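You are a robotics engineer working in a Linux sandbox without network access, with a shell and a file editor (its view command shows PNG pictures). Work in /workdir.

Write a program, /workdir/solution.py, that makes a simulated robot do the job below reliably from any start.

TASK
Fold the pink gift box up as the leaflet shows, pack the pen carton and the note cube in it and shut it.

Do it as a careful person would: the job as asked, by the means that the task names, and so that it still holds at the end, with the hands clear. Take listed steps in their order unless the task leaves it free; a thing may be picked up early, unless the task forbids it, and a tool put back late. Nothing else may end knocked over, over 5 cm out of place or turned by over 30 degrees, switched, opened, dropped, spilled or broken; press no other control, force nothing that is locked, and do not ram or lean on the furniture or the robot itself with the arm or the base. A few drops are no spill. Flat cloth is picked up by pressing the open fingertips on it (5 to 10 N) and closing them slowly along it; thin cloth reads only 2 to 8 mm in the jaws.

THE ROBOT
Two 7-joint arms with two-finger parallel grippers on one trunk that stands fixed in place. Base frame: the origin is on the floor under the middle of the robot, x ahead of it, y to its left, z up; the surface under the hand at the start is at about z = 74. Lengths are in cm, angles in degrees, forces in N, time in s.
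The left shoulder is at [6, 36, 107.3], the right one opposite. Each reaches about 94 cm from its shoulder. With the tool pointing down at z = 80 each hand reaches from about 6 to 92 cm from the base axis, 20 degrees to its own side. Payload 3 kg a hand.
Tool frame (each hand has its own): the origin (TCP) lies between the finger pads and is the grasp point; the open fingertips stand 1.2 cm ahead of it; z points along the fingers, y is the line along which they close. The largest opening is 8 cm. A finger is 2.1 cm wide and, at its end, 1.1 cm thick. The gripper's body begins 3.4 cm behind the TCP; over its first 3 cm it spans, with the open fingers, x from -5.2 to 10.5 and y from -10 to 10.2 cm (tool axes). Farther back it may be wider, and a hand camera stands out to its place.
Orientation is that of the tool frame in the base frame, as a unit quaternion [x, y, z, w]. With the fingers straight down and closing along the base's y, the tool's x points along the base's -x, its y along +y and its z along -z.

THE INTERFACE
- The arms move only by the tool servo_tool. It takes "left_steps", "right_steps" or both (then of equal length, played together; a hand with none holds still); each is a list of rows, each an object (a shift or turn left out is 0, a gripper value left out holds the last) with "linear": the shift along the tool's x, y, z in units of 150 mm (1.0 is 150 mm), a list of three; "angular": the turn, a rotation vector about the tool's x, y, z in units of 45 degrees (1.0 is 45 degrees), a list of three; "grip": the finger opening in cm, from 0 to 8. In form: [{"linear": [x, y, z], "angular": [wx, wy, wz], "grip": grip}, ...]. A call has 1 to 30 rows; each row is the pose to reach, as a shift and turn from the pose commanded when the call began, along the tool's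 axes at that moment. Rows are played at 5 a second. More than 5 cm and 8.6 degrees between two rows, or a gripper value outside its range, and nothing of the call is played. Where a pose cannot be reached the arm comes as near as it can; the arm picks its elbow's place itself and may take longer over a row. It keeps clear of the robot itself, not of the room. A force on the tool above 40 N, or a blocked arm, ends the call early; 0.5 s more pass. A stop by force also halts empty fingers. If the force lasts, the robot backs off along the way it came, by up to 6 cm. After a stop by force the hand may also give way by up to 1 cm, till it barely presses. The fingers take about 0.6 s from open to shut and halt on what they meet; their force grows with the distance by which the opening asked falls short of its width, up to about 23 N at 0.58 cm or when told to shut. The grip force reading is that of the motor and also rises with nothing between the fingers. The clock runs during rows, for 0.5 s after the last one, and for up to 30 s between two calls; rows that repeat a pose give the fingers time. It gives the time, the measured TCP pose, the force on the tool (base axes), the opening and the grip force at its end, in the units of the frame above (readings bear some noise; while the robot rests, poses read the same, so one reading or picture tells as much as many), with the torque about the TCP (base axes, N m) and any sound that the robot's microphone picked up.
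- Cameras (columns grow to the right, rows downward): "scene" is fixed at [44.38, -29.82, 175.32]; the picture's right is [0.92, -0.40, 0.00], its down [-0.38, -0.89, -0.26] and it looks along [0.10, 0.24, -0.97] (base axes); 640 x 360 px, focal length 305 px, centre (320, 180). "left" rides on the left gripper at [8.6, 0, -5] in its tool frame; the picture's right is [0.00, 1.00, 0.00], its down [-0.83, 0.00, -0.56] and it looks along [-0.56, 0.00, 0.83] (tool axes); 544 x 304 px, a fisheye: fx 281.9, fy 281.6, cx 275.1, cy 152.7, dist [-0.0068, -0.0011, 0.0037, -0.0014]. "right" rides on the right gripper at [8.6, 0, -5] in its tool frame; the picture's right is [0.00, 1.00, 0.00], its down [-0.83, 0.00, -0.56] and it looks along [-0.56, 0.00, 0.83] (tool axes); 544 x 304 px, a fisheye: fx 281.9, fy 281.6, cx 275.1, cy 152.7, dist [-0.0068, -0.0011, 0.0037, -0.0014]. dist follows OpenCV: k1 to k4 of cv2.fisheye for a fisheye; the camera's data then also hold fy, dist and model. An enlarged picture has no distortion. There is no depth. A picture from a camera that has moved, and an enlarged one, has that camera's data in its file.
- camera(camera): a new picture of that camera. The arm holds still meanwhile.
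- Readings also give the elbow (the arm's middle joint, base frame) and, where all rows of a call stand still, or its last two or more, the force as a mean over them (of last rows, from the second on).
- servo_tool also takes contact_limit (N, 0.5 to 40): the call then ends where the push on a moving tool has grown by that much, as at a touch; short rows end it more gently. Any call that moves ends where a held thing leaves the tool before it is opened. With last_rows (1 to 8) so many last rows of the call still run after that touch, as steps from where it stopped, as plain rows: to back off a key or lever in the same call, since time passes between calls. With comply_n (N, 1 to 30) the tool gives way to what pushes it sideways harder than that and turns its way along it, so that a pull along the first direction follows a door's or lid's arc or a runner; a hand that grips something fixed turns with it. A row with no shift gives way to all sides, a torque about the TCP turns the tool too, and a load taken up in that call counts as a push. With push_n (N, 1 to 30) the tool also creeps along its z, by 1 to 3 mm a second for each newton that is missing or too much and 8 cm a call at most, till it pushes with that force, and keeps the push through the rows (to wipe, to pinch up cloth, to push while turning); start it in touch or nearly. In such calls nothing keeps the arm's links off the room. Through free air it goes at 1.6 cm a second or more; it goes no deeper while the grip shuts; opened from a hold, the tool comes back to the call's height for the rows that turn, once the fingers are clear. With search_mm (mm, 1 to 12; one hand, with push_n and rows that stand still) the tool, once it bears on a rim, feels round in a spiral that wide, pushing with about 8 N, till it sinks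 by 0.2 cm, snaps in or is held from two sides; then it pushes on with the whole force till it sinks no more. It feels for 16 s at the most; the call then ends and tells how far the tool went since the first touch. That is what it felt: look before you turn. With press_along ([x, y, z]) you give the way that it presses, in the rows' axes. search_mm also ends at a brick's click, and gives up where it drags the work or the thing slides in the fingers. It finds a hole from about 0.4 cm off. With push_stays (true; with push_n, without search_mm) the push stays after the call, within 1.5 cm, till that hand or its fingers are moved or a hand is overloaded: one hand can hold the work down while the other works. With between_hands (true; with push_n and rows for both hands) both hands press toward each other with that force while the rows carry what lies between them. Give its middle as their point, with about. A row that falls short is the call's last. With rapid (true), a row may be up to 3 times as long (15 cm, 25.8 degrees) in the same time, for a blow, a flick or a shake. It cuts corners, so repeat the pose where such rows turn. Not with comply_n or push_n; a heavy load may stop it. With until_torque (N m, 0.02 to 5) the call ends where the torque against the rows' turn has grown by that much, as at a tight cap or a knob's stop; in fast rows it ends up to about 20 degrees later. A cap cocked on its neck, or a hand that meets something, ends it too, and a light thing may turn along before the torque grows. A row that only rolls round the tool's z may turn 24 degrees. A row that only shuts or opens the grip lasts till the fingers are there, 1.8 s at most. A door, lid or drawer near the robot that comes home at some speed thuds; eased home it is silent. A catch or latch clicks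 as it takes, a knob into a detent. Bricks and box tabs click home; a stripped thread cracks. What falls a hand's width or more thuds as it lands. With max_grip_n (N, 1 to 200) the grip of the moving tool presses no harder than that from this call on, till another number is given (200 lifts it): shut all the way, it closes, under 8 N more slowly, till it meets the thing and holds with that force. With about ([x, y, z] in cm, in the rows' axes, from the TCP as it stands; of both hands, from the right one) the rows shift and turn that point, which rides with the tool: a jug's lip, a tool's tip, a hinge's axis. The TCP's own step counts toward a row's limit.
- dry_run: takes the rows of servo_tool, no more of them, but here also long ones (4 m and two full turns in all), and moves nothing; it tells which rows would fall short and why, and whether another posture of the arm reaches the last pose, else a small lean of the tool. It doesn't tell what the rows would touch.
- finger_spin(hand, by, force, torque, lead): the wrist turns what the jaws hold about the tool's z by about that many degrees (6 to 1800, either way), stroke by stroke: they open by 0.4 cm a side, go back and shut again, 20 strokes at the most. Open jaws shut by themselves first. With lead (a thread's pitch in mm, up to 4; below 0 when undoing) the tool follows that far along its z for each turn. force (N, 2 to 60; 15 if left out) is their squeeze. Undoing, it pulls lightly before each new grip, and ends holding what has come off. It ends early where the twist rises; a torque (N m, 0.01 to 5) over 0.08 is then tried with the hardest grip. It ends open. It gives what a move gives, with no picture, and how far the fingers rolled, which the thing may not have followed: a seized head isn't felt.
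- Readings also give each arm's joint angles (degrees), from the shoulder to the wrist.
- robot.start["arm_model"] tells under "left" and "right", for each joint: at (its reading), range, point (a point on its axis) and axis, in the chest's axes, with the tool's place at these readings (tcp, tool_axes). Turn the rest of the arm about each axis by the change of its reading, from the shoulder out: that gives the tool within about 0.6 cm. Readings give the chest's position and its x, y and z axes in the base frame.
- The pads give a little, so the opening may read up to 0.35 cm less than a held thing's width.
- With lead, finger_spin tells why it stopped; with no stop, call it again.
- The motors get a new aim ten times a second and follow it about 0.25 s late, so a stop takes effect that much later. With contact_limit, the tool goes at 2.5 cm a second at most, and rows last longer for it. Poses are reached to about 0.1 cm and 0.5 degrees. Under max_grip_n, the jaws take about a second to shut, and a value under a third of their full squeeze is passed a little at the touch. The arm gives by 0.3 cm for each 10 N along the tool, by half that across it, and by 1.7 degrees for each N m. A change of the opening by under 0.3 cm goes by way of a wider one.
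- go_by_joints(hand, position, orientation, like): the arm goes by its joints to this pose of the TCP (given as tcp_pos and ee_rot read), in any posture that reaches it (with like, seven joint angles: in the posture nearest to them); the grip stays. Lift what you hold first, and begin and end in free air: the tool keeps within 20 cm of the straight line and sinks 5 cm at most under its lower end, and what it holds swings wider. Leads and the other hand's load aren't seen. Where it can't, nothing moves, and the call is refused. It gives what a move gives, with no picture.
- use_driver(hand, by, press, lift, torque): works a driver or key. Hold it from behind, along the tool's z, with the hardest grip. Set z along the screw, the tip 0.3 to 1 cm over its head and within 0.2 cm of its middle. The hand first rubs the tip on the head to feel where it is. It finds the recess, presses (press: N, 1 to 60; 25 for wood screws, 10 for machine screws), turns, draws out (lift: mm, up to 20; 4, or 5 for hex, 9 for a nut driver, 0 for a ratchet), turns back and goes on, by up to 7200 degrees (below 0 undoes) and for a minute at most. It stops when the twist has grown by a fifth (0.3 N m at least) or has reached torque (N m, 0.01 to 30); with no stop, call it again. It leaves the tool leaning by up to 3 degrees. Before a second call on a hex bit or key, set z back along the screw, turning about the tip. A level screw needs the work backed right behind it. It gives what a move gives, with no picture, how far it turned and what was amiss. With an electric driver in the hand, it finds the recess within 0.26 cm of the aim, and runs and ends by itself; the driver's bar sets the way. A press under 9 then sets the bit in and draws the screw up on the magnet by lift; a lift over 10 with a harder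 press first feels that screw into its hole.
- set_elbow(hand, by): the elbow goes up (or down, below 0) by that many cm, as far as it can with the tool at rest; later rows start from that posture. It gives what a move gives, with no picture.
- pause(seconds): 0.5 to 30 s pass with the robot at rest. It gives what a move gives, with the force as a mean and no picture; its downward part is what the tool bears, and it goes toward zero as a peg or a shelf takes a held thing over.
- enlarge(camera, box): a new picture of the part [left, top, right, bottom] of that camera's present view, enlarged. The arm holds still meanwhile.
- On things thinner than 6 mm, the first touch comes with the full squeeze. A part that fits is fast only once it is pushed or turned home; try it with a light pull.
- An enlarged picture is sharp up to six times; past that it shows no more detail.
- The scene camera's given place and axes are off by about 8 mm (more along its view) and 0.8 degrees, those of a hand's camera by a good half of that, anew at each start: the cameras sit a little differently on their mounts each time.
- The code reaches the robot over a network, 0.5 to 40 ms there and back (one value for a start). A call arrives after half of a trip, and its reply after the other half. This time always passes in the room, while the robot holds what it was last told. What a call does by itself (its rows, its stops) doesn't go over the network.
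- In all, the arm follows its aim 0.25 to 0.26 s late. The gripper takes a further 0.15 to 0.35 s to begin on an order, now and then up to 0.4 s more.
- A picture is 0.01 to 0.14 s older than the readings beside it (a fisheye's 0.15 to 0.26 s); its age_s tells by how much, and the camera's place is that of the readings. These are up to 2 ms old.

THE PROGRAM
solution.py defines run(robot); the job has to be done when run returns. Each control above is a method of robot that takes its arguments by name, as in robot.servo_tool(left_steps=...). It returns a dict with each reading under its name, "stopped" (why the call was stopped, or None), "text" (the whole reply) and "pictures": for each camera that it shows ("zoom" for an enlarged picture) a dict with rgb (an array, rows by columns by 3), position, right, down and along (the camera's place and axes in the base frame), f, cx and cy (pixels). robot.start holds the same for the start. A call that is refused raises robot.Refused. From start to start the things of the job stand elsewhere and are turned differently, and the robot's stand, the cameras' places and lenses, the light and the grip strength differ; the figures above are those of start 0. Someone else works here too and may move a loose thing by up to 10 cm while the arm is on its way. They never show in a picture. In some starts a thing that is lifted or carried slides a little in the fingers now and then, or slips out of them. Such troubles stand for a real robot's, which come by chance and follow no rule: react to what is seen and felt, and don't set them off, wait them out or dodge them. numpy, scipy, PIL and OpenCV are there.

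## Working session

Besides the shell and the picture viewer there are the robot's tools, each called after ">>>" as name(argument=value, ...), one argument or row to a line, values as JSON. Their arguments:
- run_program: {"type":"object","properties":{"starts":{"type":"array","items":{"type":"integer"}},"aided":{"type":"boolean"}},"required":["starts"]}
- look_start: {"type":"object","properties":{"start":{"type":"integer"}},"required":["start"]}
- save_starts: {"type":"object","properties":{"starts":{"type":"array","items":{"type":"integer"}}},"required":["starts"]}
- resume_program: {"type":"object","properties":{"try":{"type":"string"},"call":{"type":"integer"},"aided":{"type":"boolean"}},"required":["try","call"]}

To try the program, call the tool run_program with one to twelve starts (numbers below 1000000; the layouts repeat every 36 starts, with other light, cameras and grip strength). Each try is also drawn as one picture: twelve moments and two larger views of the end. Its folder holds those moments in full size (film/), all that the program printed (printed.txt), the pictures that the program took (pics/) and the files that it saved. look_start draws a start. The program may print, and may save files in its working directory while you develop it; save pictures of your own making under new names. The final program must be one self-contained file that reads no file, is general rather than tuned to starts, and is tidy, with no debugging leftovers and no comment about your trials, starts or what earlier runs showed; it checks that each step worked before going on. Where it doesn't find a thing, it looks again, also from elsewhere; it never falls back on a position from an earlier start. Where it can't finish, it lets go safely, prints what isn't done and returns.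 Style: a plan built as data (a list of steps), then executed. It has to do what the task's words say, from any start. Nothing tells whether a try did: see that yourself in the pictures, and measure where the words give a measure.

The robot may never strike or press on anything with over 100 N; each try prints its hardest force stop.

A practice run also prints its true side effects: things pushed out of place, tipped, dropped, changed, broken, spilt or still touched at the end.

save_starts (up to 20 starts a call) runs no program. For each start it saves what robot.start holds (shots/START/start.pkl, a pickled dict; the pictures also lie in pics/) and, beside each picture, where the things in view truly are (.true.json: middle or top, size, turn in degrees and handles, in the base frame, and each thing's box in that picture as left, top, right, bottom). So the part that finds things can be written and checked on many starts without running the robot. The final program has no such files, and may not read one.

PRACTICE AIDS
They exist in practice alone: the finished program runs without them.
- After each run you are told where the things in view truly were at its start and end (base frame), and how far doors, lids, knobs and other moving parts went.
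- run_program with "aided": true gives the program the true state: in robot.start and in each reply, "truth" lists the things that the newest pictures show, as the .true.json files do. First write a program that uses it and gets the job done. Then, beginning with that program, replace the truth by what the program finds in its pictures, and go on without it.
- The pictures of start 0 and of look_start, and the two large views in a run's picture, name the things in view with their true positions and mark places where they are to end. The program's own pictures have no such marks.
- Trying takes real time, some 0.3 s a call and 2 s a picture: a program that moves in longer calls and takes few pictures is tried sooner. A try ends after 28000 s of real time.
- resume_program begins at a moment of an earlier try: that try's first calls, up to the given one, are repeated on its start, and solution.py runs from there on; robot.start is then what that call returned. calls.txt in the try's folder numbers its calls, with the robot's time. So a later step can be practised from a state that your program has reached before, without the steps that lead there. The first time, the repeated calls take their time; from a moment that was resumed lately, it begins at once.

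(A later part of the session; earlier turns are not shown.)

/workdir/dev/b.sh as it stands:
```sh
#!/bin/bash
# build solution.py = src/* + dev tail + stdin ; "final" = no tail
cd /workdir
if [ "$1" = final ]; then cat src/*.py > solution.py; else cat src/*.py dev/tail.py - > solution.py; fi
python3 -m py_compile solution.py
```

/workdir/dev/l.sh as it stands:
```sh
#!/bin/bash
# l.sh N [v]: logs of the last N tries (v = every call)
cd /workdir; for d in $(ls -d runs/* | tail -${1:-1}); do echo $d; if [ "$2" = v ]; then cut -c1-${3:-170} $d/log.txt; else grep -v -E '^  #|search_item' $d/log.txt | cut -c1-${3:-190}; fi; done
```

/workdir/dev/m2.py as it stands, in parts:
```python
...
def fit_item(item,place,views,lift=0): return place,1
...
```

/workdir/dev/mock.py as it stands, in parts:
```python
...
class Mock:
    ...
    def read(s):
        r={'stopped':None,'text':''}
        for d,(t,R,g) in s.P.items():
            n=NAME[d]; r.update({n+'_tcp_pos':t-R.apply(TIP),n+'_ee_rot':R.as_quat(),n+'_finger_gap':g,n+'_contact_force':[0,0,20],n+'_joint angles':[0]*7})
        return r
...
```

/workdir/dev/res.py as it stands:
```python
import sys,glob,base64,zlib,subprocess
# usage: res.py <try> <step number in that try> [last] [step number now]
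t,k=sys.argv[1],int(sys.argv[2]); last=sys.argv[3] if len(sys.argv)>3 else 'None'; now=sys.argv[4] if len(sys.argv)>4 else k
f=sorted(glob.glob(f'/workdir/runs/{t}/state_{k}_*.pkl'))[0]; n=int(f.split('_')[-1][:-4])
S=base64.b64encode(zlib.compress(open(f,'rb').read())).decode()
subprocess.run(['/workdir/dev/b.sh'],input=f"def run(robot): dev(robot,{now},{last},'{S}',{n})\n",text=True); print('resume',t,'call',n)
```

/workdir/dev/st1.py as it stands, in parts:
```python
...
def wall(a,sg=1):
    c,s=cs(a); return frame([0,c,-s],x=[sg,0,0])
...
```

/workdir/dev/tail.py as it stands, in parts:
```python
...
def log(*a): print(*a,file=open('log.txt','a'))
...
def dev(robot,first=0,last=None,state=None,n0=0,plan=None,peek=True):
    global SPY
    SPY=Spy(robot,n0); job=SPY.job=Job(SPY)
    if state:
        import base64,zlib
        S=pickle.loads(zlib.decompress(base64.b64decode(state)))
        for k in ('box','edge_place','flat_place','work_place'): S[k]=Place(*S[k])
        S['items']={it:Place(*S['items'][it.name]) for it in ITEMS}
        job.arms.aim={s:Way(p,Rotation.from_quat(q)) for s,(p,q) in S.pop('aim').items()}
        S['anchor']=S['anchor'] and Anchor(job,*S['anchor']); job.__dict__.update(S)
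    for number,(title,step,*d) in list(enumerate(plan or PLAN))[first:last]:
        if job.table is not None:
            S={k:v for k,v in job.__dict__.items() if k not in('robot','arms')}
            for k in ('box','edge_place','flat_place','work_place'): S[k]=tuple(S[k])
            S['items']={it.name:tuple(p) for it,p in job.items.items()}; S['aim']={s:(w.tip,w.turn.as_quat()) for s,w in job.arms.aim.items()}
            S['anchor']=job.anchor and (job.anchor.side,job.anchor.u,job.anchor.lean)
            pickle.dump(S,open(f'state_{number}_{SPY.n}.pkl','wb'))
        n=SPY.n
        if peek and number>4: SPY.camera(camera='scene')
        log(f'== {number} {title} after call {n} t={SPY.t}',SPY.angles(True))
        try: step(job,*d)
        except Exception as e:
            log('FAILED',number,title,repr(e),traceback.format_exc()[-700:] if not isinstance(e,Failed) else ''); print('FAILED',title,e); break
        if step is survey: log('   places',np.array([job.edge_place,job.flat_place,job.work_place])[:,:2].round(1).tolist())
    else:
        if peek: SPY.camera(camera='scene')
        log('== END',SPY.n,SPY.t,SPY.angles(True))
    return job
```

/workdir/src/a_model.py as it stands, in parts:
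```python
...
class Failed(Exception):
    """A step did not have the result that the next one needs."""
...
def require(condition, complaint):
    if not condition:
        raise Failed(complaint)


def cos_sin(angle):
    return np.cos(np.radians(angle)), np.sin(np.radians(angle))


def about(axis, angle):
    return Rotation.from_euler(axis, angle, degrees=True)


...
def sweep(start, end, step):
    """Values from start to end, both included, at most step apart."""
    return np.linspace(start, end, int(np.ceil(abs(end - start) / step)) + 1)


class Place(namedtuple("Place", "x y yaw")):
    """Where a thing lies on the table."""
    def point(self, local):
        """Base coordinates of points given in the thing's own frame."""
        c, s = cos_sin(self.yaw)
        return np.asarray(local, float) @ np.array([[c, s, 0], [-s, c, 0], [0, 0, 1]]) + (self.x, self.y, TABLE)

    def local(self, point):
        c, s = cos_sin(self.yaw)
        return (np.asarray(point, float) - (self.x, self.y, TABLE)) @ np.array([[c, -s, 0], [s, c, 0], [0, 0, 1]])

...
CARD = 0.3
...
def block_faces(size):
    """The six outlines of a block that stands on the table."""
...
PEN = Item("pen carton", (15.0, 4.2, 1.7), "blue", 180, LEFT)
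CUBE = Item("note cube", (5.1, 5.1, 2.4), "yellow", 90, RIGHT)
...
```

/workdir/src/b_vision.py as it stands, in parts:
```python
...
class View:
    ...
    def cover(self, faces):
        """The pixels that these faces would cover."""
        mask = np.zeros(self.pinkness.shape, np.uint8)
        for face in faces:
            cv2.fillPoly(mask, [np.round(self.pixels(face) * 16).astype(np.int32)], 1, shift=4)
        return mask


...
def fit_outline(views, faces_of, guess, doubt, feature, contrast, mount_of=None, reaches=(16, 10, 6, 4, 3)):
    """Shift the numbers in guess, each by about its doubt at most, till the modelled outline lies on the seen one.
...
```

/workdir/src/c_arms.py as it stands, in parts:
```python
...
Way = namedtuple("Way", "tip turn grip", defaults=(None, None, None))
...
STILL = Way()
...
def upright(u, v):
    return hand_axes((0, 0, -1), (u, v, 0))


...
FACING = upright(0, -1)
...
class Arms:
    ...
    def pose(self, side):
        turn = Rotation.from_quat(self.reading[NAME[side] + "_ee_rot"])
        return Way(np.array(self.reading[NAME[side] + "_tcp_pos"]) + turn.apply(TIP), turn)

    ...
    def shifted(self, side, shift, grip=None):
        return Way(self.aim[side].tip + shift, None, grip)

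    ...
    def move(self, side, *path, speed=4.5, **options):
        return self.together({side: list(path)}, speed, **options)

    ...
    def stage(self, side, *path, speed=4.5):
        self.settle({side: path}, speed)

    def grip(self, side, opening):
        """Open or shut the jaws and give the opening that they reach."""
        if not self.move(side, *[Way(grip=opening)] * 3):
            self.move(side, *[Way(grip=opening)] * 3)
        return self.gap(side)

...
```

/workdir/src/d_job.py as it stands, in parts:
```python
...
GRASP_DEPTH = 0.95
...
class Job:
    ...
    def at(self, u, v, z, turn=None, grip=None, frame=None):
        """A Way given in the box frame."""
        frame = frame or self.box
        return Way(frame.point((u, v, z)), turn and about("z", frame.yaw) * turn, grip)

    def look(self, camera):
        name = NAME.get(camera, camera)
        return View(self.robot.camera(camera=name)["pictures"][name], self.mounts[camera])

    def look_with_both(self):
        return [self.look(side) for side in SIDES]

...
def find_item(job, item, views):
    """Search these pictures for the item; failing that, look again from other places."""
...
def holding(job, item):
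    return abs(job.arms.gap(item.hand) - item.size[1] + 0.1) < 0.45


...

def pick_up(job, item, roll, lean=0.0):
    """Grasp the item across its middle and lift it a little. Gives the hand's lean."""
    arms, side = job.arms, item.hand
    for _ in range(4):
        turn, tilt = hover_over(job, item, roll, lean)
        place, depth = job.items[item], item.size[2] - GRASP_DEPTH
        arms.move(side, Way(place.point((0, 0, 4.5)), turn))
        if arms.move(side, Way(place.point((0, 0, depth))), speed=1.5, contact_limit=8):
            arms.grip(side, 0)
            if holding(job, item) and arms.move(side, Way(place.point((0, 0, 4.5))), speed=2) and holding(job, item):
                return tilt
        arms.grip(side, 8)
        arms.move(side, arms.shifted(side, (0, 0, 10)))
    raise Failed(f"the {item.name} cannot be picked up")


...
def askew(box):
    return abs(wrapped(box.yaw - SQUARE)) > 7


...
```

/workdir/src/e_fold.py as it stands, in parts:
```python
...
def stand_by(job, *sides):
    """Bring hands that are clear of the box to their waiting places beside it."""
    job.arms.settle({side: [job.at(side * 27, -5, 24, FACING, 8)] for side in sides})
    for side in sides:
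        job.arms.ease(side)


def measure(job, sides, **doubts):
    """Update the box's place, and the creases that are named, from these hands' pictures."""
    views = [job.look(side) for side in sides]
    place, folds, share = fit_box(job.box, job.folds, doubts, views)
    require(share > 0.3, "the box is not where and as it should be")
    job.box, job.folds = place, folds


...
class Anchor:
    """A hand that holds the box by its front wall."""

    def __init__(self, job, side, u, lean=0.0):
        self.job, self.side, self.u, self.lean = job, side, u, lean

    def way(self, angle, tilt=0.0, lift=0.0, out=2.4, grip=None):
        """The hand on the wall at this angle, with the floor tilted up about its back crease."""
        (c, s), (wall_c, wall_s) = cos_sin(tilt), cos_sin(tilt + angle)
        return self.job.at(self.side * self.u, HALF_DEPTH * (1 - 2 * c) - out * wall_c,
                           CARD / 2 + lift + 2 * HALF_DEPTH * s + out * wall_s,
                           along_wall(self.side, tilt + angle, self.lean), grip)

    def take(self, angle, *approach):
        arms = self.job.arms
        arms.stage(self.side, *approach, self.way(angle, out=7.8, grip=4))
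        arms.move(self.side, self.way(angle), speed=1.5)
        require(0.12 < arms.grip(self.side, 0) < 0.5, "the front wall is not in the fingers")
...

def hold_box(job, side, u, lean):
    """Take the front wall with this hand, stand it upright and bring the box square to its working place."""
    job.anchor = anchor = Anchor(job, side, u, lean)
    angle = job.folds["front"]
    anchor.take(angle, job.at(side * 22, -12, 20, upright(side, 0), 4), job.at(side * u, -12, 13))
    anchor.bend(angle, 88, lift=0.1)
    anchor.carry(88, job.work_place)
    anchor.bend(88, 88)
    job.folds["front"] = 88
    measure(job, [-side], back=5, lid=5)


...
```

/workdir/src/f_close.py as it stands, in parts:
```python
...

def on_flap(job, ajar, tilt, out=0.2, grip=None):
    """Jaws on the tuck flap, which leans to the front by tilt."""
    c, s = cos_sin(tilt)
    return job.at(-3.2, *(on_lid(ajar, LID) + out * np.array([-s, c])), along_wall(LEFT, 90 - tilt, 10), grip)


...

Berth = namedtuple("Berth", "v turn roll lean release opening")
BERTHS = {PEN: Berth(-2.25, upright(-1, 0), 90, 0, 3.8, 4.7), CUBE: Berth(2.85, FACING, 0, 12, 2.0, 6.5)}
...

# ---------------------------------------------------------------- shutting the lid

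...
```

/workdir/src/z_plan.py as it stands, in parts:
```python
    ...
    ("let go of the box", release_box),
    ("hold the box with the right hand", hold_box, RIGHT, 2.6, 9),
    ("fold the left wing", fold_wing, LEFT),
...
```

View /tmp/m.png

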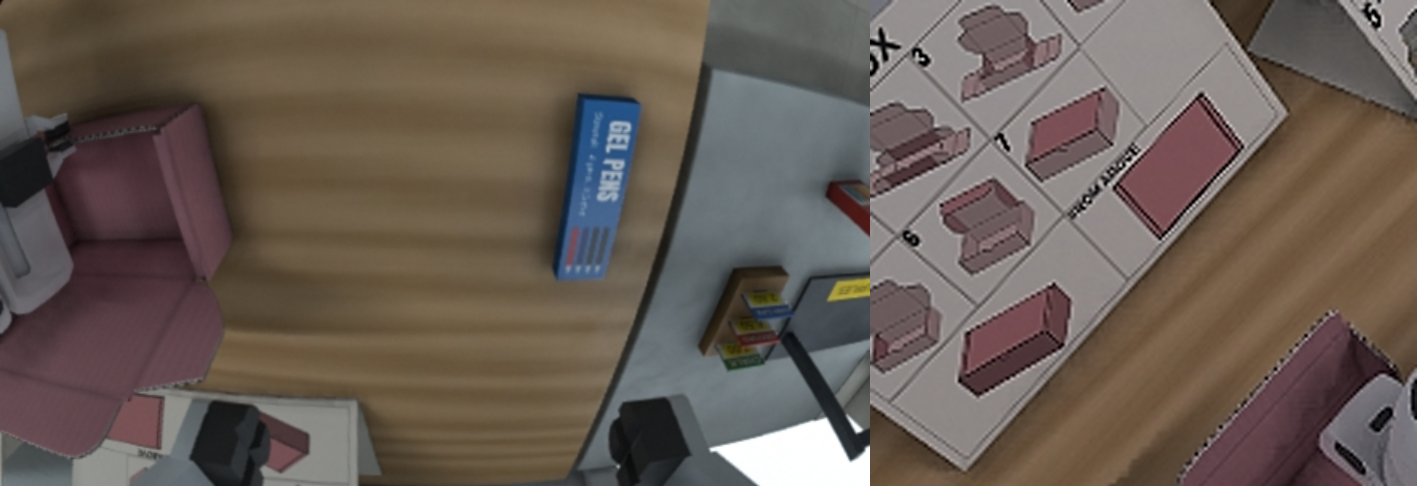

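```bash
cd /workdir; python3 - <<'E'
p='src/e_fold.py'; s=open(p).read()
s=s.replace('''    """A hand that holds the box by its front wall."""

    def __init__(self, job, side, u, lean=0.0):
        self.job, self.side, self.u, self.lean = job, side, u, lean

    def way(self, angle, tilt=0.0, lift=0.0, out=2.4, grip=None):
        """The hand on the wall at this angle, with the floor tilted up about its back crease."""
        (c, s), (wall_c, wall_s) = cos_sin(tilt), cos_sin(tilt + angle)
''','''    """A hand that holds the box by its front wall, with the fingertips this far from the middle and from the crease."""

    def __init__(self, job, side, u, lean, out=2.4):
        self.job, self.side, self.u, self.lean, self.out = job, side, u, lean, out

    def way(self, angle, tilt=0.0, lift=0.0, out=None, grip=None):
        """The hand on the wall at this angle, with the floor tilted up about its back crease."""
        (c, s), (wall_c, wall_s), out = cos_sin(tilt), cos_sin(tilt + angle), out or self.out
''')
s=s.replace("def hold_box(job, side, u, lean):","def hold_box(job, side, u, lean, out):").replace("Anchor(job, side, u, lean)","Anchor(job, side, u, lean, out)")
open(p,'w').write(s)
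p='src/z_plan.py'; s=open(p).read()
s=s.replace("7, 12),","7, 12, 2.4),").replace("RIGHT, 2.6, 9)","RIGHT, 1.6, 7, 3.2)")
open(p,'w').write(s)
p='src/f_close.py'; s=open(p).read()
s=s.replace("out=0.2, grip=None","out=0.8, grip=None").replace("job.at(-3.2, *(on_lid","job.at(-3.8, *(on_lid")
open(p,'w').write(s)
p='dev/tail.py'; s=open(p).read()
s=s.replace("job.anchor.u,job.anchor.lean)","job.anchor.u,job.anchor.lean,job.anchor.out)")
open(p,'w').write(s)
E
python3 dev/res.py 067_start30 25
```

```text
resume 067_start30 call 249
```

>>> resume_program(
  try="067_start30",
  call=249,
  aided=true,
)

```text
start 30: the program ran to its end; ended at 666 s after 105 calls; force stops 0; side effects: none; picture: runs/068_start30/film.png
truly, at the start (base frame, cm): pink gift box middle [39.9, 9.7, 74.1], turned -99.0 degrees; pen carton middle [51.0, 39.9, 74.8], turned 87.0 degrees; pink gift box inside top [40.3, 9.6, 74.3], turned -99.0 degrees; note cube middle [50.2, -28.3, 75.2], turned -79.0 degrees; pink gift box left inner wall middle [42.7, 28.2, 74.1], turned to 0.0 degrees (shut 90.0, open 0.0); pink gift box left wall top middle [42.2, 25.2, 74.1], turned to 0.0 degrees (shut 90.0, open 0.0); pink gift box right lid wing middle [55.4, -3.5, 74.1], turned to 0.0 degrees (shut 90.0, open 0.0); pink gift box left back ear middle [50.1, 20.4, 74.1], turned to 0.0 degrees (shut 90.0, open 0.0); pink gift box left outer wall middle [41.8, 22.2, 74.1], turned to -0.0 degrees (shut 90.0, open 0.0); pink gift box right back ear middle [46.5, -3.5, 74.1], turned to 0.0 degrees (shut 90.0, open 0.0); pink gift box left lid wing middle [58.6, 17.7, 74.1], turned to 0.0 degrees (shut 90.0, open 0.0); pink gift box left front ear middle [33.3, 22.9,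 74.1], turned to -0.0 degrees (shut 90.0, open 0.0); pink gift box right inner wall middle [37.1, -8.8, 74.1], turned to 0.0 degrees (shut 90.0, open 0.0); pink gift box right wall top middle [37.6, -5.8, 74.1], turned to 0.0 degrees (shut 90.0, open 0.0); pink gift box right outer wall middle [38.0, -2.8, 74.1], turned to -0.0 degrees (shut 90.0, open 0.0); pink gift box lid middle [56.9, 7.1, 74.1], turned to -0.0 degrees (shut 90.0, open 0.0)
truly, at the end (base frame, cm): pink gift box middle [48.1, 6.2, 74.1], turned -90.0 degrees; pen carton middle [45.9, 6.9, 75.1], turned -89.0 degrees; pink gift box left wall top middle [48.0, 15.8, 79.7], turned to 80.6 degrees (shut 90.0, open 0.0); pink gift box right wall top middle [48.1, -3.3, 79.7], turned to 81.6 degrees (shut 90.0, open 0.0); pink gift box left lid wing middle [47.7, 14.7, 78.6], turned to 96.9 degrees (shut 90.0, open 0.0); pink gift box right lid wing middle [47.7, -2.2, 78.6], turned to 98.3 degrees (shut 90.0, open 0.0); pink gift box left outer wall middle [48.0, 16.1, 76.9], turned to 89.6 degrees (shut 90.0, open 0.0); pink gift box right outer wall middle [48.1, -3.6, 76.9], turned to 89.6 degrees (shut 90.0, open 0.0); pink gift box left inner wall middle [48.0, 15.4, 77.1], turned to 98.5 degrees (shut 90.0, open 0.0); pink gift box right inner wall middle [48.1, -2.9, 77.0], turned to 97.6 degrees (shut 90.0, open 0.0); pink gift box lid middle [48.1, 6.2, 80.6], turned to 79.3 degrees (shut 90.0, open 0.0); pink gift box tuck flap middle [42.5, 6.2, 79.1], turned to 98.8 degrees (shut 90.0, open 0.0); header sign middle [48.5, -47.5, 78.8], turned 0.0 degrees; pink gift box front wall middle [42.2, 6.2, 76.9], turned to 90.3 degrees (shut 90.0, open 0.0); sign holder middle [48.5, -47.5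, 75.0], turned -90.0 degrees; pink gift box back wall middle [53.9, 6.2, 76.9], turned to 91.4 degrees (shut 90.0, open 0.0)
truly, parts that move: pink gift box left inner wall turns from 90 (shut) to 0 (open) degrees: 0 at the start, 0 to 98.6 on the way, 98.5 at the end; pink gift box left wall top turns from 90 (shut) to 0 (open) degrees: 0 at the start, 0 to 80.6 on the way, 80.6 at the end; pink gift box right lid wing turns from 90 (shut) to 0 (open) degrees: 0 at the start, 0 to 172 on the way, 98.3 at the end; pink gift box left back ear turns from 90 (shut) to 0 (open) degrees: 0 at the start, 0 to 89.5 on the way, 89.5 at the end; pink gift box left outer wall turns from 90 (shut) to 0 (open) degrees: -0 at the start, -0 to 89.6 on the way, 89.6 at the end; pink gift box right back ear turns from 90 (shut) to 0 (open) degrees: 0 at the start, 0 to 136.6 on the way, 89.8 at the end; pink gift box left lid wing turns from 90 (shut) to 0 (open) degrees: 0 at the start, -0.5 to 172 on the way, 96.9 at the end; pink gift box left front ear turns from 90 (shut) to 0 (open) degrees: -0 at the start, -0 to 89.5 on the way, 89.5 at the end
FAILED shut the lid the lid stays ajar
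```

```bash
cd /workdir; dev/l.sh 1 v 260
```

```text
runs/068_start30
== 25 hold the box with the right hand after call 249 t=0 box(48.6, 5.9, -90.0, 0) lfe=90 liw=98 low=90 lwt=81 rfe=90 riw=98 rlw=99 row=90 rwt=82 tf=1
  #251 r(1.7,-6.4,7.8) g3.99 bw=90 fw=88
  #252 r(1.5,-6.0,3.4) g3.99 
  #253 r(1.5,-6.1,3.4) g0.27 
  #254 r(1.5,-6.0,3.6) g0.27 box(48.6, 5.9, -90.0, 1) 
  #255 r(1.5,-6.0,3.6) g0.27 
  #256 r(1.5,-5.9,3.5) g0.27 box(48.6, 5.9, -90.0, 0) 
  #257 r(1.5,-5.9,3.4) F[-1 1 4] g0.25 
    fit_box [48.7 5.9 -89.8] err [0.1 -0.1 0.2] share 0.63 {'back': 89, 'lid': 2}
== 26 fold the left wing after call 258 t=486.3 box(48.6, 6.0, -90.0, 0) bw=90 fw=88 lfe=90 liw=98 low=90 lwt=81 riw=98 rlw=98 row=90 rwt=82
  #260 l(-22.0,10.0,12.9) g5.57 [rF[1 -2 7]] 
  #261 l(-18.7,12.0,11.4) g5.57 [rF[0 -2 8]] 
  #262 l(-12.9,12.1,11.5) g5.57 [rF[-1 0 6]] 
  #263 l(-7.0,6.4,12.9) g5.54 [rF[1 1 6]] box(48.7, 5.8, -91.0, 1) llw=129 l=-5
  #264 l(-6.9,6.3,12.9) F[-3 -4 1] g0.42 [rF[3 2 5]] box(48.7, 5.8, -91.0, 0) bw=87 llw=172 l=2
  #266 l(-16.1,5.1,16.0) g4.94 [rF[3 0 6]] box(48.6, 6.0, -90.0, 0) llw=99 l=0
  #267 l(-25.0,0.2,20.0) g4.94 
== 27 fold the tuck flap after call 267 t=507.6 box(48.6, 6.0, -90.0, 0) bw=87 fw=88 lfe=90 liw=98 llw=99 low=90 lwt=81 riw=98 rlw=98 row=90 rwt=82
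  #269 l(-3.6,6.8,23.4) g4.94 [rF[1 0 6]] 
  #270 l(-3.5,6.8,23.5) g4.94 [rF[0 -2 7]] 
  #271 l(-4.0,6.4,17.8) g4.94 [rF[1 -3 8]] 
  #272 l(-4.0,6.3,17.8) g0.22 [rF[1 -2 6]] l=2
  #273 l(-4.1,17.4,8.7) F[0 1 8] g0.22 bw=83 l=-71 tf=94
  #274 l(-4.1,13.3,15.4) g0.22 [rF[-2 1 5]] llw=97 l=-31 tf=54
  #275 l(-4.1,13.2,15.4) g4.0 [rF[0 0 6]] tf=48
  #276 l(-24.3,6.1,24.0) g8.03 [rF[1 -1 6]] 
    fit_box [48.6 6.1 -90.1] err [0 0.1 -0.1] share 0.66 {'lid': -31, 'flap': 49}
== 28 let go of the box after call 277 t=529.5 box(48.6, 5.9, -90.0, 0) bw=84 fw=88 lbe=90 lfe=90 liw=98 low=90 lwt=81 l=-31 rbe=90 riw=98 row=90 rwt=82
  #279 r(1.5,-6.0,3.4) g0.26 
  #280 r(1.4,-5.9,3.5) g4.08 
  #281 r(1.5,-6.2,8.3) g4.08 
  #282 r(22.0,-11.9,20.1) g4.08 
  #283 l(-27.3,-5.1,24.0) g8.03 r(26.9,-5.1,24.2) g8.01 
  #284 l(-27.3,-5.1,24.0) g8.03 
    fit_box [48.7 6.2 -90] err [0.1 0.1 0] share 0.90 {'front': 87, 'back': 85, 'lid': -34}
== 29 pack the pen carton after call 286 t=540.6 box(48.6, 6.1, -90.0, 0) lbe=90 lfe=90 liw=98 llw=97 low=90 lwt=81 rbe=90 rfe=90 riw=98 rlw=98 row=90 rwt=82
  #288 r(19.9,-19.0,14.9) g8.01 
  #289 l(-38.5,1.8,13.1) g8.03 
    search_item pen carton [51 44.5 0] err [0.4 0 0] score 0.82
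    fit_item [50.5 44.3 -0.4] err [-0.1 -0.2 -0.4] share 0.97
  #291 l(-38.1,1.7,4.8) g8.03 
  #292 l(-38.0,1.7,0.7) g8.03 
  #293 l(-37.9,1.7,0.7) g3.99 
  #294 l(-37.8,1.5,4.5) g3.99 
    fit_box [48.6 6.2 -89.8] err [0 0.1 0.2] share 0.93 {'lid': -31, 'flap': 49}
  #296 l(0.3,-2.2,7.8) g3.99 
  #297 l(0.3,-2.2,7.8) g3.99 
  #298 l(0.0,-2.3,8.0) g3.99 
    fit_box [48.7 6.2 -90.1] err [0.1 0.1 -0.1] share 0.67 {}
    fit_item [46.5 5.6 -90.4] err [0.1 -0.4 -1.4] share 0.43
    fit_item [46.5 5.6 -90.4] err [0.1 -0.4 -1.4] share 0.42
    fit_item [46.5 5.6 -90.3] err [0.1 -0.4 -1.3] share 0.41
  #300 l(-0.6,-2.3,8.0) g3.99 
  #301 l(-0.6,-2.3,4.0) g3.99 TOUCH 
    fit_box [48.7 6.2 -89.8] err [0.1 0.1 0.2] share 0.52 {}
    fit_item [47.7 6.1 -91.8] err [1.4 -0.6 -2.8] share 0.34
    fit_item [47.7 6.1 -91.8] err [1.4 -0.6 -2.8] share 0.33
    fit_item [46.6 8.3 -85.6] err [0.3 1.6 3.4] share 0.28
  #303 l(-0.8,-2.3,4.1) g3.99 
  #304 l(-0.8,-2.3,4.1) g4.71 
  #305 l(-0.7,-2.3,9.1) g4.71 
  #306 r(29.1,-14.0,22.1) g8.01 
  #307 l(-0.0,-2.7,14.1) g8.0 
    fit_item [46.2 6.7 -89.4] err [-0.2 -0.1 -0.4] share 1.00
  #309 l(-27.0,-8.7,21.7) g8.0 
  #310 l(-27.0,-4.8,23.9) g8.0 
== 30 pack the note cube after call 310 t=579.0 box(48.4, 6.1, -90.0, 0) lbe=90 lfe=90 liw=98 llw=97 low=90 lwt=81 rbe=90 rfe=90 riw=98 rlw=98 row=90 rwt=82
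  #312 l(-20.1,-18.9,15.0) g8.0 
  #313 r(39.1,-0.8,12.9) g8.01 
    search_item note cube [50.5 -32.5 0] err [0.2 0.6 0] score 0.75
    fit_item [50.5 -33 0] err [0.2 0.1 0] share 0.60
  #315 r(39.2,1.7,4.4) g8.01 
  #316 r(39.2,1.7,1.4) g8.01 
  #317 r(39.2,1.7,1.4) g4.99 
  #318 r(39.2,1.7,4.4) g4.99 
    fit_box [48.4 6 -90] err [0 -0.1 0] share 0.93 {'lid': -32, 'flap': 49}
  #320 r(0.1,2.9,7.9) g4.99 
  #321 r(0.1,2.9,7.9) g4.99 
  #322 r(0.1,2.9,8.0) g4.99 
    fit_box [48.4 6.1 -90.1] err [0 0 -0.1] share 0.92 {}
    fit_item [52.4 4.9 -81.1] err [1.3 -1.1 8.9] share 0.52
    fit_item [52.4 4.9 -81.1] err [1.3 -1.1 8.9] share 0.52
    fit_item [52.1 6.5 -78.8] err [1 0.5 11.2] share 0.28
  #324 r(-0.0,1.8,8.0) g4.99 
  #325 r(-0.0,1.6,3.4) g4.99 TOUCH 
    fit_box [48.4 6.1 -89.9] err [0 0 0.1] share 0.65 {}
    fit_item [51.1 6 -88.5] err [1.2 -0.2 1.5] share 0.33
    fit_item [51 5.9 -87.7] err [1.1 -0.3 2.3] share 0.34
    fit_item [51.1 5 -88.2] err [1.2 -1.2 1.8] share 0.31
  #327 r(-0.1,1.9,3.4) F[-2 -1 2] g4.99 
  #328 r(-0.0,1.9,3.3) g6.49 
  #329 r(-0.1,2.0,8.3) g6.49 
  #330 l(-29.0,-14.0,21.9) g8.0 
  #331 r(-0.1,0.0,14.0) g8.0 
    fit_item [50.8 6.4 -90.5] err [0.3 0.3 -0.5] share 0.42
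  #333 r(26.9,-8.9,22.0) g8.0 
  #334 r(26.9,-5.2,24.2) g8.0 
  #335 r(27.0,-5.2,24.2) g8.0 
== 31 shut the lid after call 335 t=616.2 box(48.4, 6.1, -90.0, 0) lfe=90 liw=98 llw=97 low=90 lwt=81 rfe=90 riw=98 rlw=98 row=90 rwt=82 tf=48
  #337 l(0.3,15.7,25.2) g0.01 r(-0.1,-12.9,9.1) g3.98 
  #338 l(0.0,15.7,12.2) g0.01 r(-0.1,-8.0,6.5) g3.98 l=-35 tf=58
  #339 r(0.0,-6.2,5.7) g3.98 
  #340 l(0.2,2.2,9.0) F[0 1 2] g0.01 bw=90 l=53 tf=47
  #341 r(0.1,-12.0,12.8) g3.98 
    fit_box [48.2 6.1 -89.9] err [-0.1 -0.1 0.1] share 0.90 {'lid': 53, 'flap': 48}
  #343 [lF[0 3 4]] r(0.0,-5.6,9.1) F[1 -6 1] g3.98 l=50 tf=98
  #344 l(0.2,0.4,7.5) F[-1 7 7] g0.01 r(-0.0,-6.2,6.0) F[0 -8 0] g3.98 box(47.9, 6.2, -90.0, 0) l=70 tf=108
  #345 r(0.2,-9.0,3.8) g3.98 l=73 tf=101
  #346 l(0.3,0.1,6.7) F[-1 -1 4] g0.01 TOUCH l=79 tf=98
  #347 r(0.1,-7.1,3.8) g3.98 TOUCH fw=90
  #348 l(0.2,0.1,26.8) g0.01 r(0.1,-14.9,11.0) g3.98 
  #349 l(-15.9,4.1,27.1) g0.01 r(12.0,-16.1,16.1) g3.98 
  #350 l(-26.9,-4.9,24.1) g8.0 r(27.0,-5.1,24.0) g8.03 
  #351 l(-27.0,-5.0,24.1) g8.0 
    fit_box [48.1 6.2 -89.9] err [0 0 0.1] share 0.86 {'lid': 144}
    fit_box [48.1 6.3 -89.9] err [0 0.1 0.1] share 0.97 {'lid': 80}
    fit_box [48.1 6.3 -89.7] err [0 0.1 0.3] share 0.81 {'lid': 80}
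    fit_box [48.1 6.2 -89.8] err [0 0 0.2] share 0.86 {'lid': 39}
FAILED 31 shut the lid Failed('the lid stays ajar') 
```

```bash
cd /workdir; python3 - <<'E'
p='src/f_close.py'; s=open(p).read()
old=s[s.index("Berth = namedtuple"):s.index("# ---------------------------------------------------------------- shutting the lid")]
new='''Berth = namedtuple("Berth", "v turn roll lean off_middle release opening")
BERTHS = {PEN: Berth(-2.25, upright(-1, 0), 90, 0, 1.0, 3.9, 4.7), CUBE: Berth(2.85, FACING, 0, 12, 0.0, 2.0, 6.5)}


def in_fingers(job, item, lean):
    """The middle of the carried item, from the hand's own picture; None if it is gone or hangs askew."""
    if not holding(job, item):
        return None
    view, (tip, turn, _) = job.look(item.hand), job.arms.pose(item.hand)
    faces = [face * (1, 1, -1) + (0, 0, item.size[2] - GRASP_DEPTH) for face in block_faces(item.size)]

    def faces_of(values, eye=None):
        return [tip + (turn * about("y", lean + values[3])).apply(face + values[:3]) for face in faces]

    def overlap(values):
        covered, seen = view.cover(faces_of(values)) > 0, view.colours[item.colour]
        return (covered & seen).sum() - (covered & (view.colours["wood"] | view.colours["pink"])).sum()

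    guesses = [np.array([slid - BERTHS[item].off_middle, 0, 0, tilt]) for slid in sweep(-2.5, 2.5, 0.25) for tilt in (0, -6, 6, 12)]
    values, share = fit_outline([view], faces_of, max(guesses, key=overlap), (0.5, 0.2, 0.4, 5), "coolness", 0.06)
    log("    in_fingers", values, share)  #DEV
    return np.vstack(faces_of(values)).mean(0) if share > 0.3 and abs(values[3]) < 15 else None


def lower_into_box(job, item, lean):
    """Carry the held item in from the front and let it down over its berth. Tells whether it is still well held."""
    arms, side, berth = job.arms, item.hand, BERTHS[item]
    turn = berth.turn * about("y", -lean)
    along = berth.turn.apply([1, 0, 0])[:2]
    spot = (0, berth.v) + berth.off_middle * along
    if not arms.move(side, job.at(side * 25, -8, 4.5, turn), job.at(side * 21, -8, 8), job.at(0, -8, 8), job.at(*spot, 8), speed=3.5):
        return False
    arms.stage(side)
    measure(job, [-side])
    for height in (8, berth.release):
        arms.move(side, job.at(*spot, height), STILL, speed=0.8, contact_limit=6)
        middle = in_fingers(job, item, lean)
        if middle is None:
            return False
        spot = spot + along * (along @ ((0, berth.v) - job.box.local(middle)[:2]))
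        arms.move(side, job.at(*spot, job.box.local(arms.aim[side].tip)[2]), STILL, speed=0.5, contact_limit=6)
    return True


def packed(job, item):
    """Look down into the box with the item's hand: does the item lie on its berth?"""
    view = job.look(item.hand)
    place, share = fit_item(item, Place(*job.box.point((0, BERTHS[item].v, 0))[:2], job.box.yaw), [view], CARD)
    u, v, _ = job.box.local((place.x, place.y, 0))
    top = view.cover([place.point(block_faces(item.size)[1])]) > 0
    return view.colours[item.colour][top].mean() > 0.2 and abs(u) < 9 - item.size[0] / 2 and abs(v) < 6 - item.size[1] / 2


def pack(job, item):
    arms, side, berth = job.arms, item.hand, BERTHS[item]
    for _ in range(4):
        lean = pick_up(job, item, berth.roll, berth.lean, berth.off_middle)
        arrived = lower_into_box(job, item, lean)
        arms.grip(side, berth.opening)
        arms.move(side, arms.shifted(side, (0, 0, 5)), speed=1.5)
        u, v, _ = job.box.local(arms.aim[side].tip)
        if not arrived:
            arms.move(side, job.at(u, min(v, -2), 24))
        arms.stage(side, job.at(0, -2.5 * (item is PEN), 14, berth.turn, 8))
        inside = packed(job, item)
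        arms.move(side, job.at(0, -9, 16), job.at(side * 27, -9, 22))
        stand_by(job, side)
        if inside:
            return
        job.items[item] = find_item(job, item, job.look_with_both() + [job.look("scene")])
        u, v, _ = job.box.local((*job.items[item][:2], 0))
        require(abs(u) > 12 or abs(v) > 8, f"the {item.name} has come to lie badly in the box")
    raise Failed(f"the {item.name} keeps slipping from the fingers")


'''
s=s.replace(old,new)
open(p,'w').write(s)
p='src/d_job.py'; s=open(p).read()
s=s.replace('''def pick_up(job, item, roll, lean=0.0):
    """Grasp the item across its middle and lift it a little. Gives the hand's lean."""''','''def pick_up(job, item, roll, lean=0.0, off_middle=0.0):
    """Grasp the item, this far from its middle on the camera's side, and lift it a little. Gives the hand's lean."""''')
s=s.replace('''        place, depth = job.items[item], item.size[2] - GRASP_DEPTH
        arms.move(side, Way(place.point((0, 0, 4.5)), turn))
        if arms.move(side, Way(place.point((0, 0, depth))), speed=1.5, contact_limit=8):
            arms.grip(side, 0)
            if holding(job, item) and arms.move(side, Way(place.point((0, 0, 4.5))), speed=2) and holding(job, item):
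''','''        spot = job.items[item].point((0, 0, 0)) + off_middle * turn.apply([1, 0, 0]) * (1, 1, 0)
        arms.move(side, Way(spot + (0, 0, 4.5), turn))
        if arms.move(side, Way(spot + (0, 0, item.size[2] - GRASP_DEPTH)), speed=1.5, contact_limit=8):
            arms.grip(side, 0)
            if holding(job, item) and arms.move(side, Way(spot + (0, 0, 4.5)), speed=2) and holding(job, item):
''')
open(p,'w').write(s)
E
python3 dev/res.py 068_start30 29
```

```text
resume 068_start30 call 286
```

>>> resume_program(
  try="068_start30",
  call=286,
  aided=true,
)

```text
start 30: the program ran to its end; ended at 605 s after 52 calls; force stops 0; side effects: none; picture: runs/069_start30/film.png
truly, at the start (base frame, cm): pink gift box middle [39.9, 9.7, 74.1], turned -99.0 degrees; pen carton middle [51.0, 39.9, 74.8], turned 87.0 degrees; pink gift box inside top [40.3, 9.6, 74.3], turned -99.0 degrees; note cube middle [50.2, -28.3, 75.2], turned -79.0 degrees; pink gift box left inner wall middle [42.7, 28.2, 74.1], turned to 0.0 degrees (shut 90.0, open 0.0); pink gift box left wall top middle [42.2, 25.2, 74.1], turned to 0.0 degrees (shut 90.0, open 0.0); pink gift box right lid wing middle [55.4, -3.5, 74.1], turned to 0.0 degrees (shut 90.0, open 0.0); pink gift box left back ear middle [50.1, 20.4, 74.1], turned to 0.0 degrees (shut 90.0, open 0.0); pink gift box left outer wall middle [41.8, 22.2, 74.1], turned to -0.0 degrees (shut 90.0, open 0.0); pink gift box right back ear middle [46.5, -3.5, 74.1], turned to 0.0 degrees (shut 90.0, open 0.0); pink gift box left lid wing middle [58.6, 17.7, 74.1], turned to 0.0 degrees (shut 90.0, open 0.0); pink gift box left front ear middle [33.3, 22.9, 74.1], turned to -0.0 degrees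 (shut 90.0, open 0.0); pink gift box right inner wall middle [37.1, -8.8, 74.1], turned to 0.0 degrees (shut 90.0, open 0.0); pink gift box right wall top middle [37.6, -5.8, 74.1], turned to 0.0 degrees (shut 90.0, open 0.0); pink gift box right outer wall middle [38.0, -2.8, 74.1], turned to -0.0 degrees (shut 90.0, open 0.0); pink gift box lid middle [56.9, 7.1, 74.1], turned to -0.0 degrees (shut 90.0, open 0.0)
truly, at the end (base frame, cm): pink gift box middle [49.5, 6.2, 74.1], turned -91.0 degrees; pen carton middle [47.3, 6.5, 75.1], turned -92.0 degrees; pink gift box inside top [49.9, 6.2, 74.3], turned -91.0 degrees; note cube middle [52.1, 6.2, 75.5], turned -90.0 degrees; pink gift box tuck flap middle [63.5, 5.9, 90.5], turned to 47.9 degrees (shut 90.0, open 0.0); pink gift box left lid wing middle [58.7, 14.8, 85.3], turned to 85.9 degrees (shut 90.0, open 0.0); pink gift box lid middle [59.9, 5.9, 83.9], turned to -36.0 degrees (shut 90.0, open 0.0); pink gift box left wall top middle [49.8, 15.7, 79.7], turned to 80.6 degrees (shut 90.0, open 0.0); pink gift box right lid wing middle [58.3, -2.5, 85.3], turned to 95.0 degrees (shut 90.0, open 0.0); header sign middle [48.5, -47.5, 78.8], turned 0.0 degrees; pink gift box left front ear middle [46.4, 15.8, 76.9], turned to 89.5 degrees (shut 90.0, open 0.0); pink gift box left inner wall middle [49.8, 15.4, 77.1], turned to 98.5 degrees (shut 90.0, open 0.0); pink gift box front wall middle [43.5, 6.4, 76.9], turned to 87.7 degrees (shut 90.0, open 0.0); pink gift box left outer wall middle [49.8, 16.1, 76.9], turned to 89.5 degrees (shut 90.0, open 0.0); pink gift box right wall top middle [49.3, -3.3, 79.7], turned to 81.5 degrees (shut 90.0, open 0.0); pink gift box left back ear middle [53.4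, 15.6, 77.0], turned to 89.5 degrees (shut 90.0, open 0.0)
truly, parts that move: pink gift box left inner wall turns from 90 (shut) to 0 (open) degrees: 0 at the start, 0 to 98.5 on the way, 98.5 at the end; pink gift box left wall top turns from 90 (shut) to 0 (open) degrees: 0 at the start, 0 to 80.6 on the way, 80.6 at the end; pink gift box right lid wing turns from 90 (shut) to 0 (open) degrees: 0 at the start, 0 to 98.6 on the way, 95 at the end; pink gift box left back ear turns from 90 (shut) to 0 (open) degrees: 0 at the start, 0 to 89.5 on the way, 89.5 at the end; pink gift box left outer wall turns from 90 (shut) to 0 (open) degrees: -0 at the start, -0 to 89.6 on the way, 89.5 at the end; pink gift box right back ear turns from 90 (shut) to 0 (open) degrees: 0 at the start, 0 to 89.8 on the way, 89.8 at the end; pink gift box left lid wing turns from 90 (shut) to 0 (open) degrees: 0 at the start, -0.5 to 172 on the way, 85.9 at the end; pink gift box left front ear turns from 90 (shut) to 0 (open) degrees: -0 at the start, -0 to 89.5 on the way, 89.5 at the end
FAILED pack the note cube the note cube has come to lie badly in the box
```

```bash
cd /workdir; dev/l.sh 1 v 260
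```

```text
runs/069_start30
== 29 pack the pen carton after call 286 t=0 box(48.6, 6.1, -90.0, 0) lbe=90 lfe=90 liw=98 llw=97 low=90 lwt=81 rfe=90 riw=98 rlw=98 row=90 rwt=82 tf=48
  #288 l(-38.4,1.7,12.9) g8.03 
    search_item pen carton [51 44.5 0] err [0.4 0 0] score 0.83
    fit_item [50.5 44.3 -0.3] err [-0.1 -0.2 -0.3] share 0.97
  #290 l(-38.1,1.0,4.7) g8.03 
  #291 l(-38.0,0.9,0.9) g8.03 
  #292 l(-38.0,0.9,0.9) g4.0 
  #293 l(-38.0,0.8,4.8) g4.0 
  #294 l(-1.0,-2.1,8.0) g4.0 bw=84 fw=88 l=-31
  #295 l(-1.0,-2.1,8.0) g4.0 
    fit_box [48.7 6.1 -89.8] err [0.1 0 0.2] share 0.64 {}
  #297 l(-1.0,-2.3,8.1) g4.0 
    in_fingers [-1.2 -0.07 0.36 0.22] 1.0
  #299 l(-1.1,-2.2,8.0) g4.0 
  #300 l(-1.2,-2.2,4.0) g4.0 
    in_fingers [-1.22 -0.1 0.38 0.44] 0.9841269841269841
  #302 l(-1.2,-2.3,4.0) g4.0 
  #303 l(-1.2,-2.3,4.0) F[1 1 3] g4.71 
  #304 l(-1.2,-2.2,9.0) g4.7 
  #305 l(0.4,-2.5,14.0) g8.0 
    fit_item [46.3 6.3 -90.2] err [-0.1 -0.1 -0.2] share 1.00
  #307 l(-27.0,-8.8,22.1) g8.0 rbe=90
  #308 l(-27.2,-5.0,24.0) g8.0 
== 30 pack the note cube after call 308 t=571.5 box(48.6, 6.1, -90.0, 0) lbe=90 lfe=90 liw=98 llw=97 low=90 lwt=81 rbe=90 rfe=90 riw=98 rlw=98 row=90 rwt=82
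  #310 r(39.1,-1.0,12.7) g7.99 
    search_item note cube [50.5 -32.5 0] err [0.2 0.6 0] score 0.74
    fit_item [50.8 -33 -0.1] err [0.5 0.1 -0.1] share 0.57
  #312 r(39.2,2.2,4.5) g7.99 
  #313 r(39.2,2.1,1.4) g7.99 
  #314 r(39.2,2.1,1.5) g4.95 
  #315 r(39.2,2.1,4.4) g4.95 
  #316 r(0.1,3.2,8.0) g4.95 
  #317 r(0.1,3.2,8.0) g4.95 
    fit_box [48.7 6.2 -89.9] err [0.1 0.1 0.1] share 0.81 {}
  #319 r(-0.0,2.9,8.0) g4.95 
    in_fingers [0.46 0.13 -0.24 7.93] 0.6307692307692307
  #321 r(-0.1,3.3,8.0) g4.95 
  #322 r(-0.0,3.2,2.1) g4.95 l=-34
    in_fingers [2.41 -0.25 0.64 10.65] 0.4
  #324 r(0.0,4.1,2.0) g4.95 TOUCH box(49.5, 6.2, -91.0, 0) l=-36
  #325 r(0.0,4.1,2.0) g6.47 
  #326 r(-0.1,4.0,6.9) g6.47 llw=86 rlw=95
  #327 r(-0.1,-0.2,13.9) g7.99 
    fit_item [52.2 6.3 -89.7] err [0.1 0.1 0.3] share 0.61
  #329 r(26.9,-8.8,22.1) g7.99 
  #330 r(26.9,-4.7,24.1) g7.99 
  #331 r(27.0,-4.7,24.0) g7.99 
    search_item note cube [52.5 6.5 0] err [0.4 0.3 0] score 0.48
  #335 l(-5.7,-3.7,36.1) g8.0 r(42.2,-3.8,36.1) g7.99 
    search_item note cube [52.5 6.5 0] err [0.4 0.3 0] score 0.50
FAILED 30 pack the note cube Failed('the note cube has come to lie badly in the box') 
```

```bash
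cd /workdir; ls runs/069*/pics/*.png | tail -16 | xargs -n1 basename | tr '\n' ' '; python3 - <<'E'
import cv2,glob,numpy as np
R=sorted(glob.glob('/workdir/runs/069*/pics/*right.png')); L=sorted(glob.glob('/workdir/runs/069*/pics/*left.png'))
print(R,L)
E
```

```text
345_right.png 347_left.png 350_left.png 355_left.png 359_scene.png 361_right.png 368_left.png 370_right.png 373_right.png 378_right.png 383_left.png 384_right.png 385_scene.png 387_left.png 388_right.png 389_scene.png ['/workdir/runs/069_start30/pics/335_right.png', '/workdir/runs/069_start30/pics/345_right.png', '/workdir/runs/069_start30/pics/361_right.png', '/workdir/runs/069_start30/pics/370_right.png', '/workdir/runs/069_start30/pics/373_right.png', '/workdir/runs/069_start30/pics/378_right.png', '/workdir/runs/069_start30/pics/384_right.png', '/workdir/runs/069_start30/pics/388_right.png'] ['/workdir/runs/069_start30/pics/338_left.png', '/workdir/runs/069_start30/pics/347_left.png', '/workdir/runs/069_start30/pics/350_left.png', '/workdir/runs/069_start30/pics/355_left.png', '/workdir/runs/069_start30/pics/368_left.png', '/workdir/runs/069_start30/pics/383_left.png', '/workdir/runs/069_start30/pics/387_left.png']
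```

```bash
cd /workdir; python3 - <<'E'
import cv2,glob,numpy as np
d='/workdir/runs/069_start30/pics/'
I=[cv2.imread(d+n+'.png') for n in ('350_left','355_left','361_right','370_right','373_right','378_right')]
cv2.imwrite('/tmp/m.png',np.vstack([np.hstack(I[:3]),np.hstack(I[3:])]))
E
```

```text
(no output)
```

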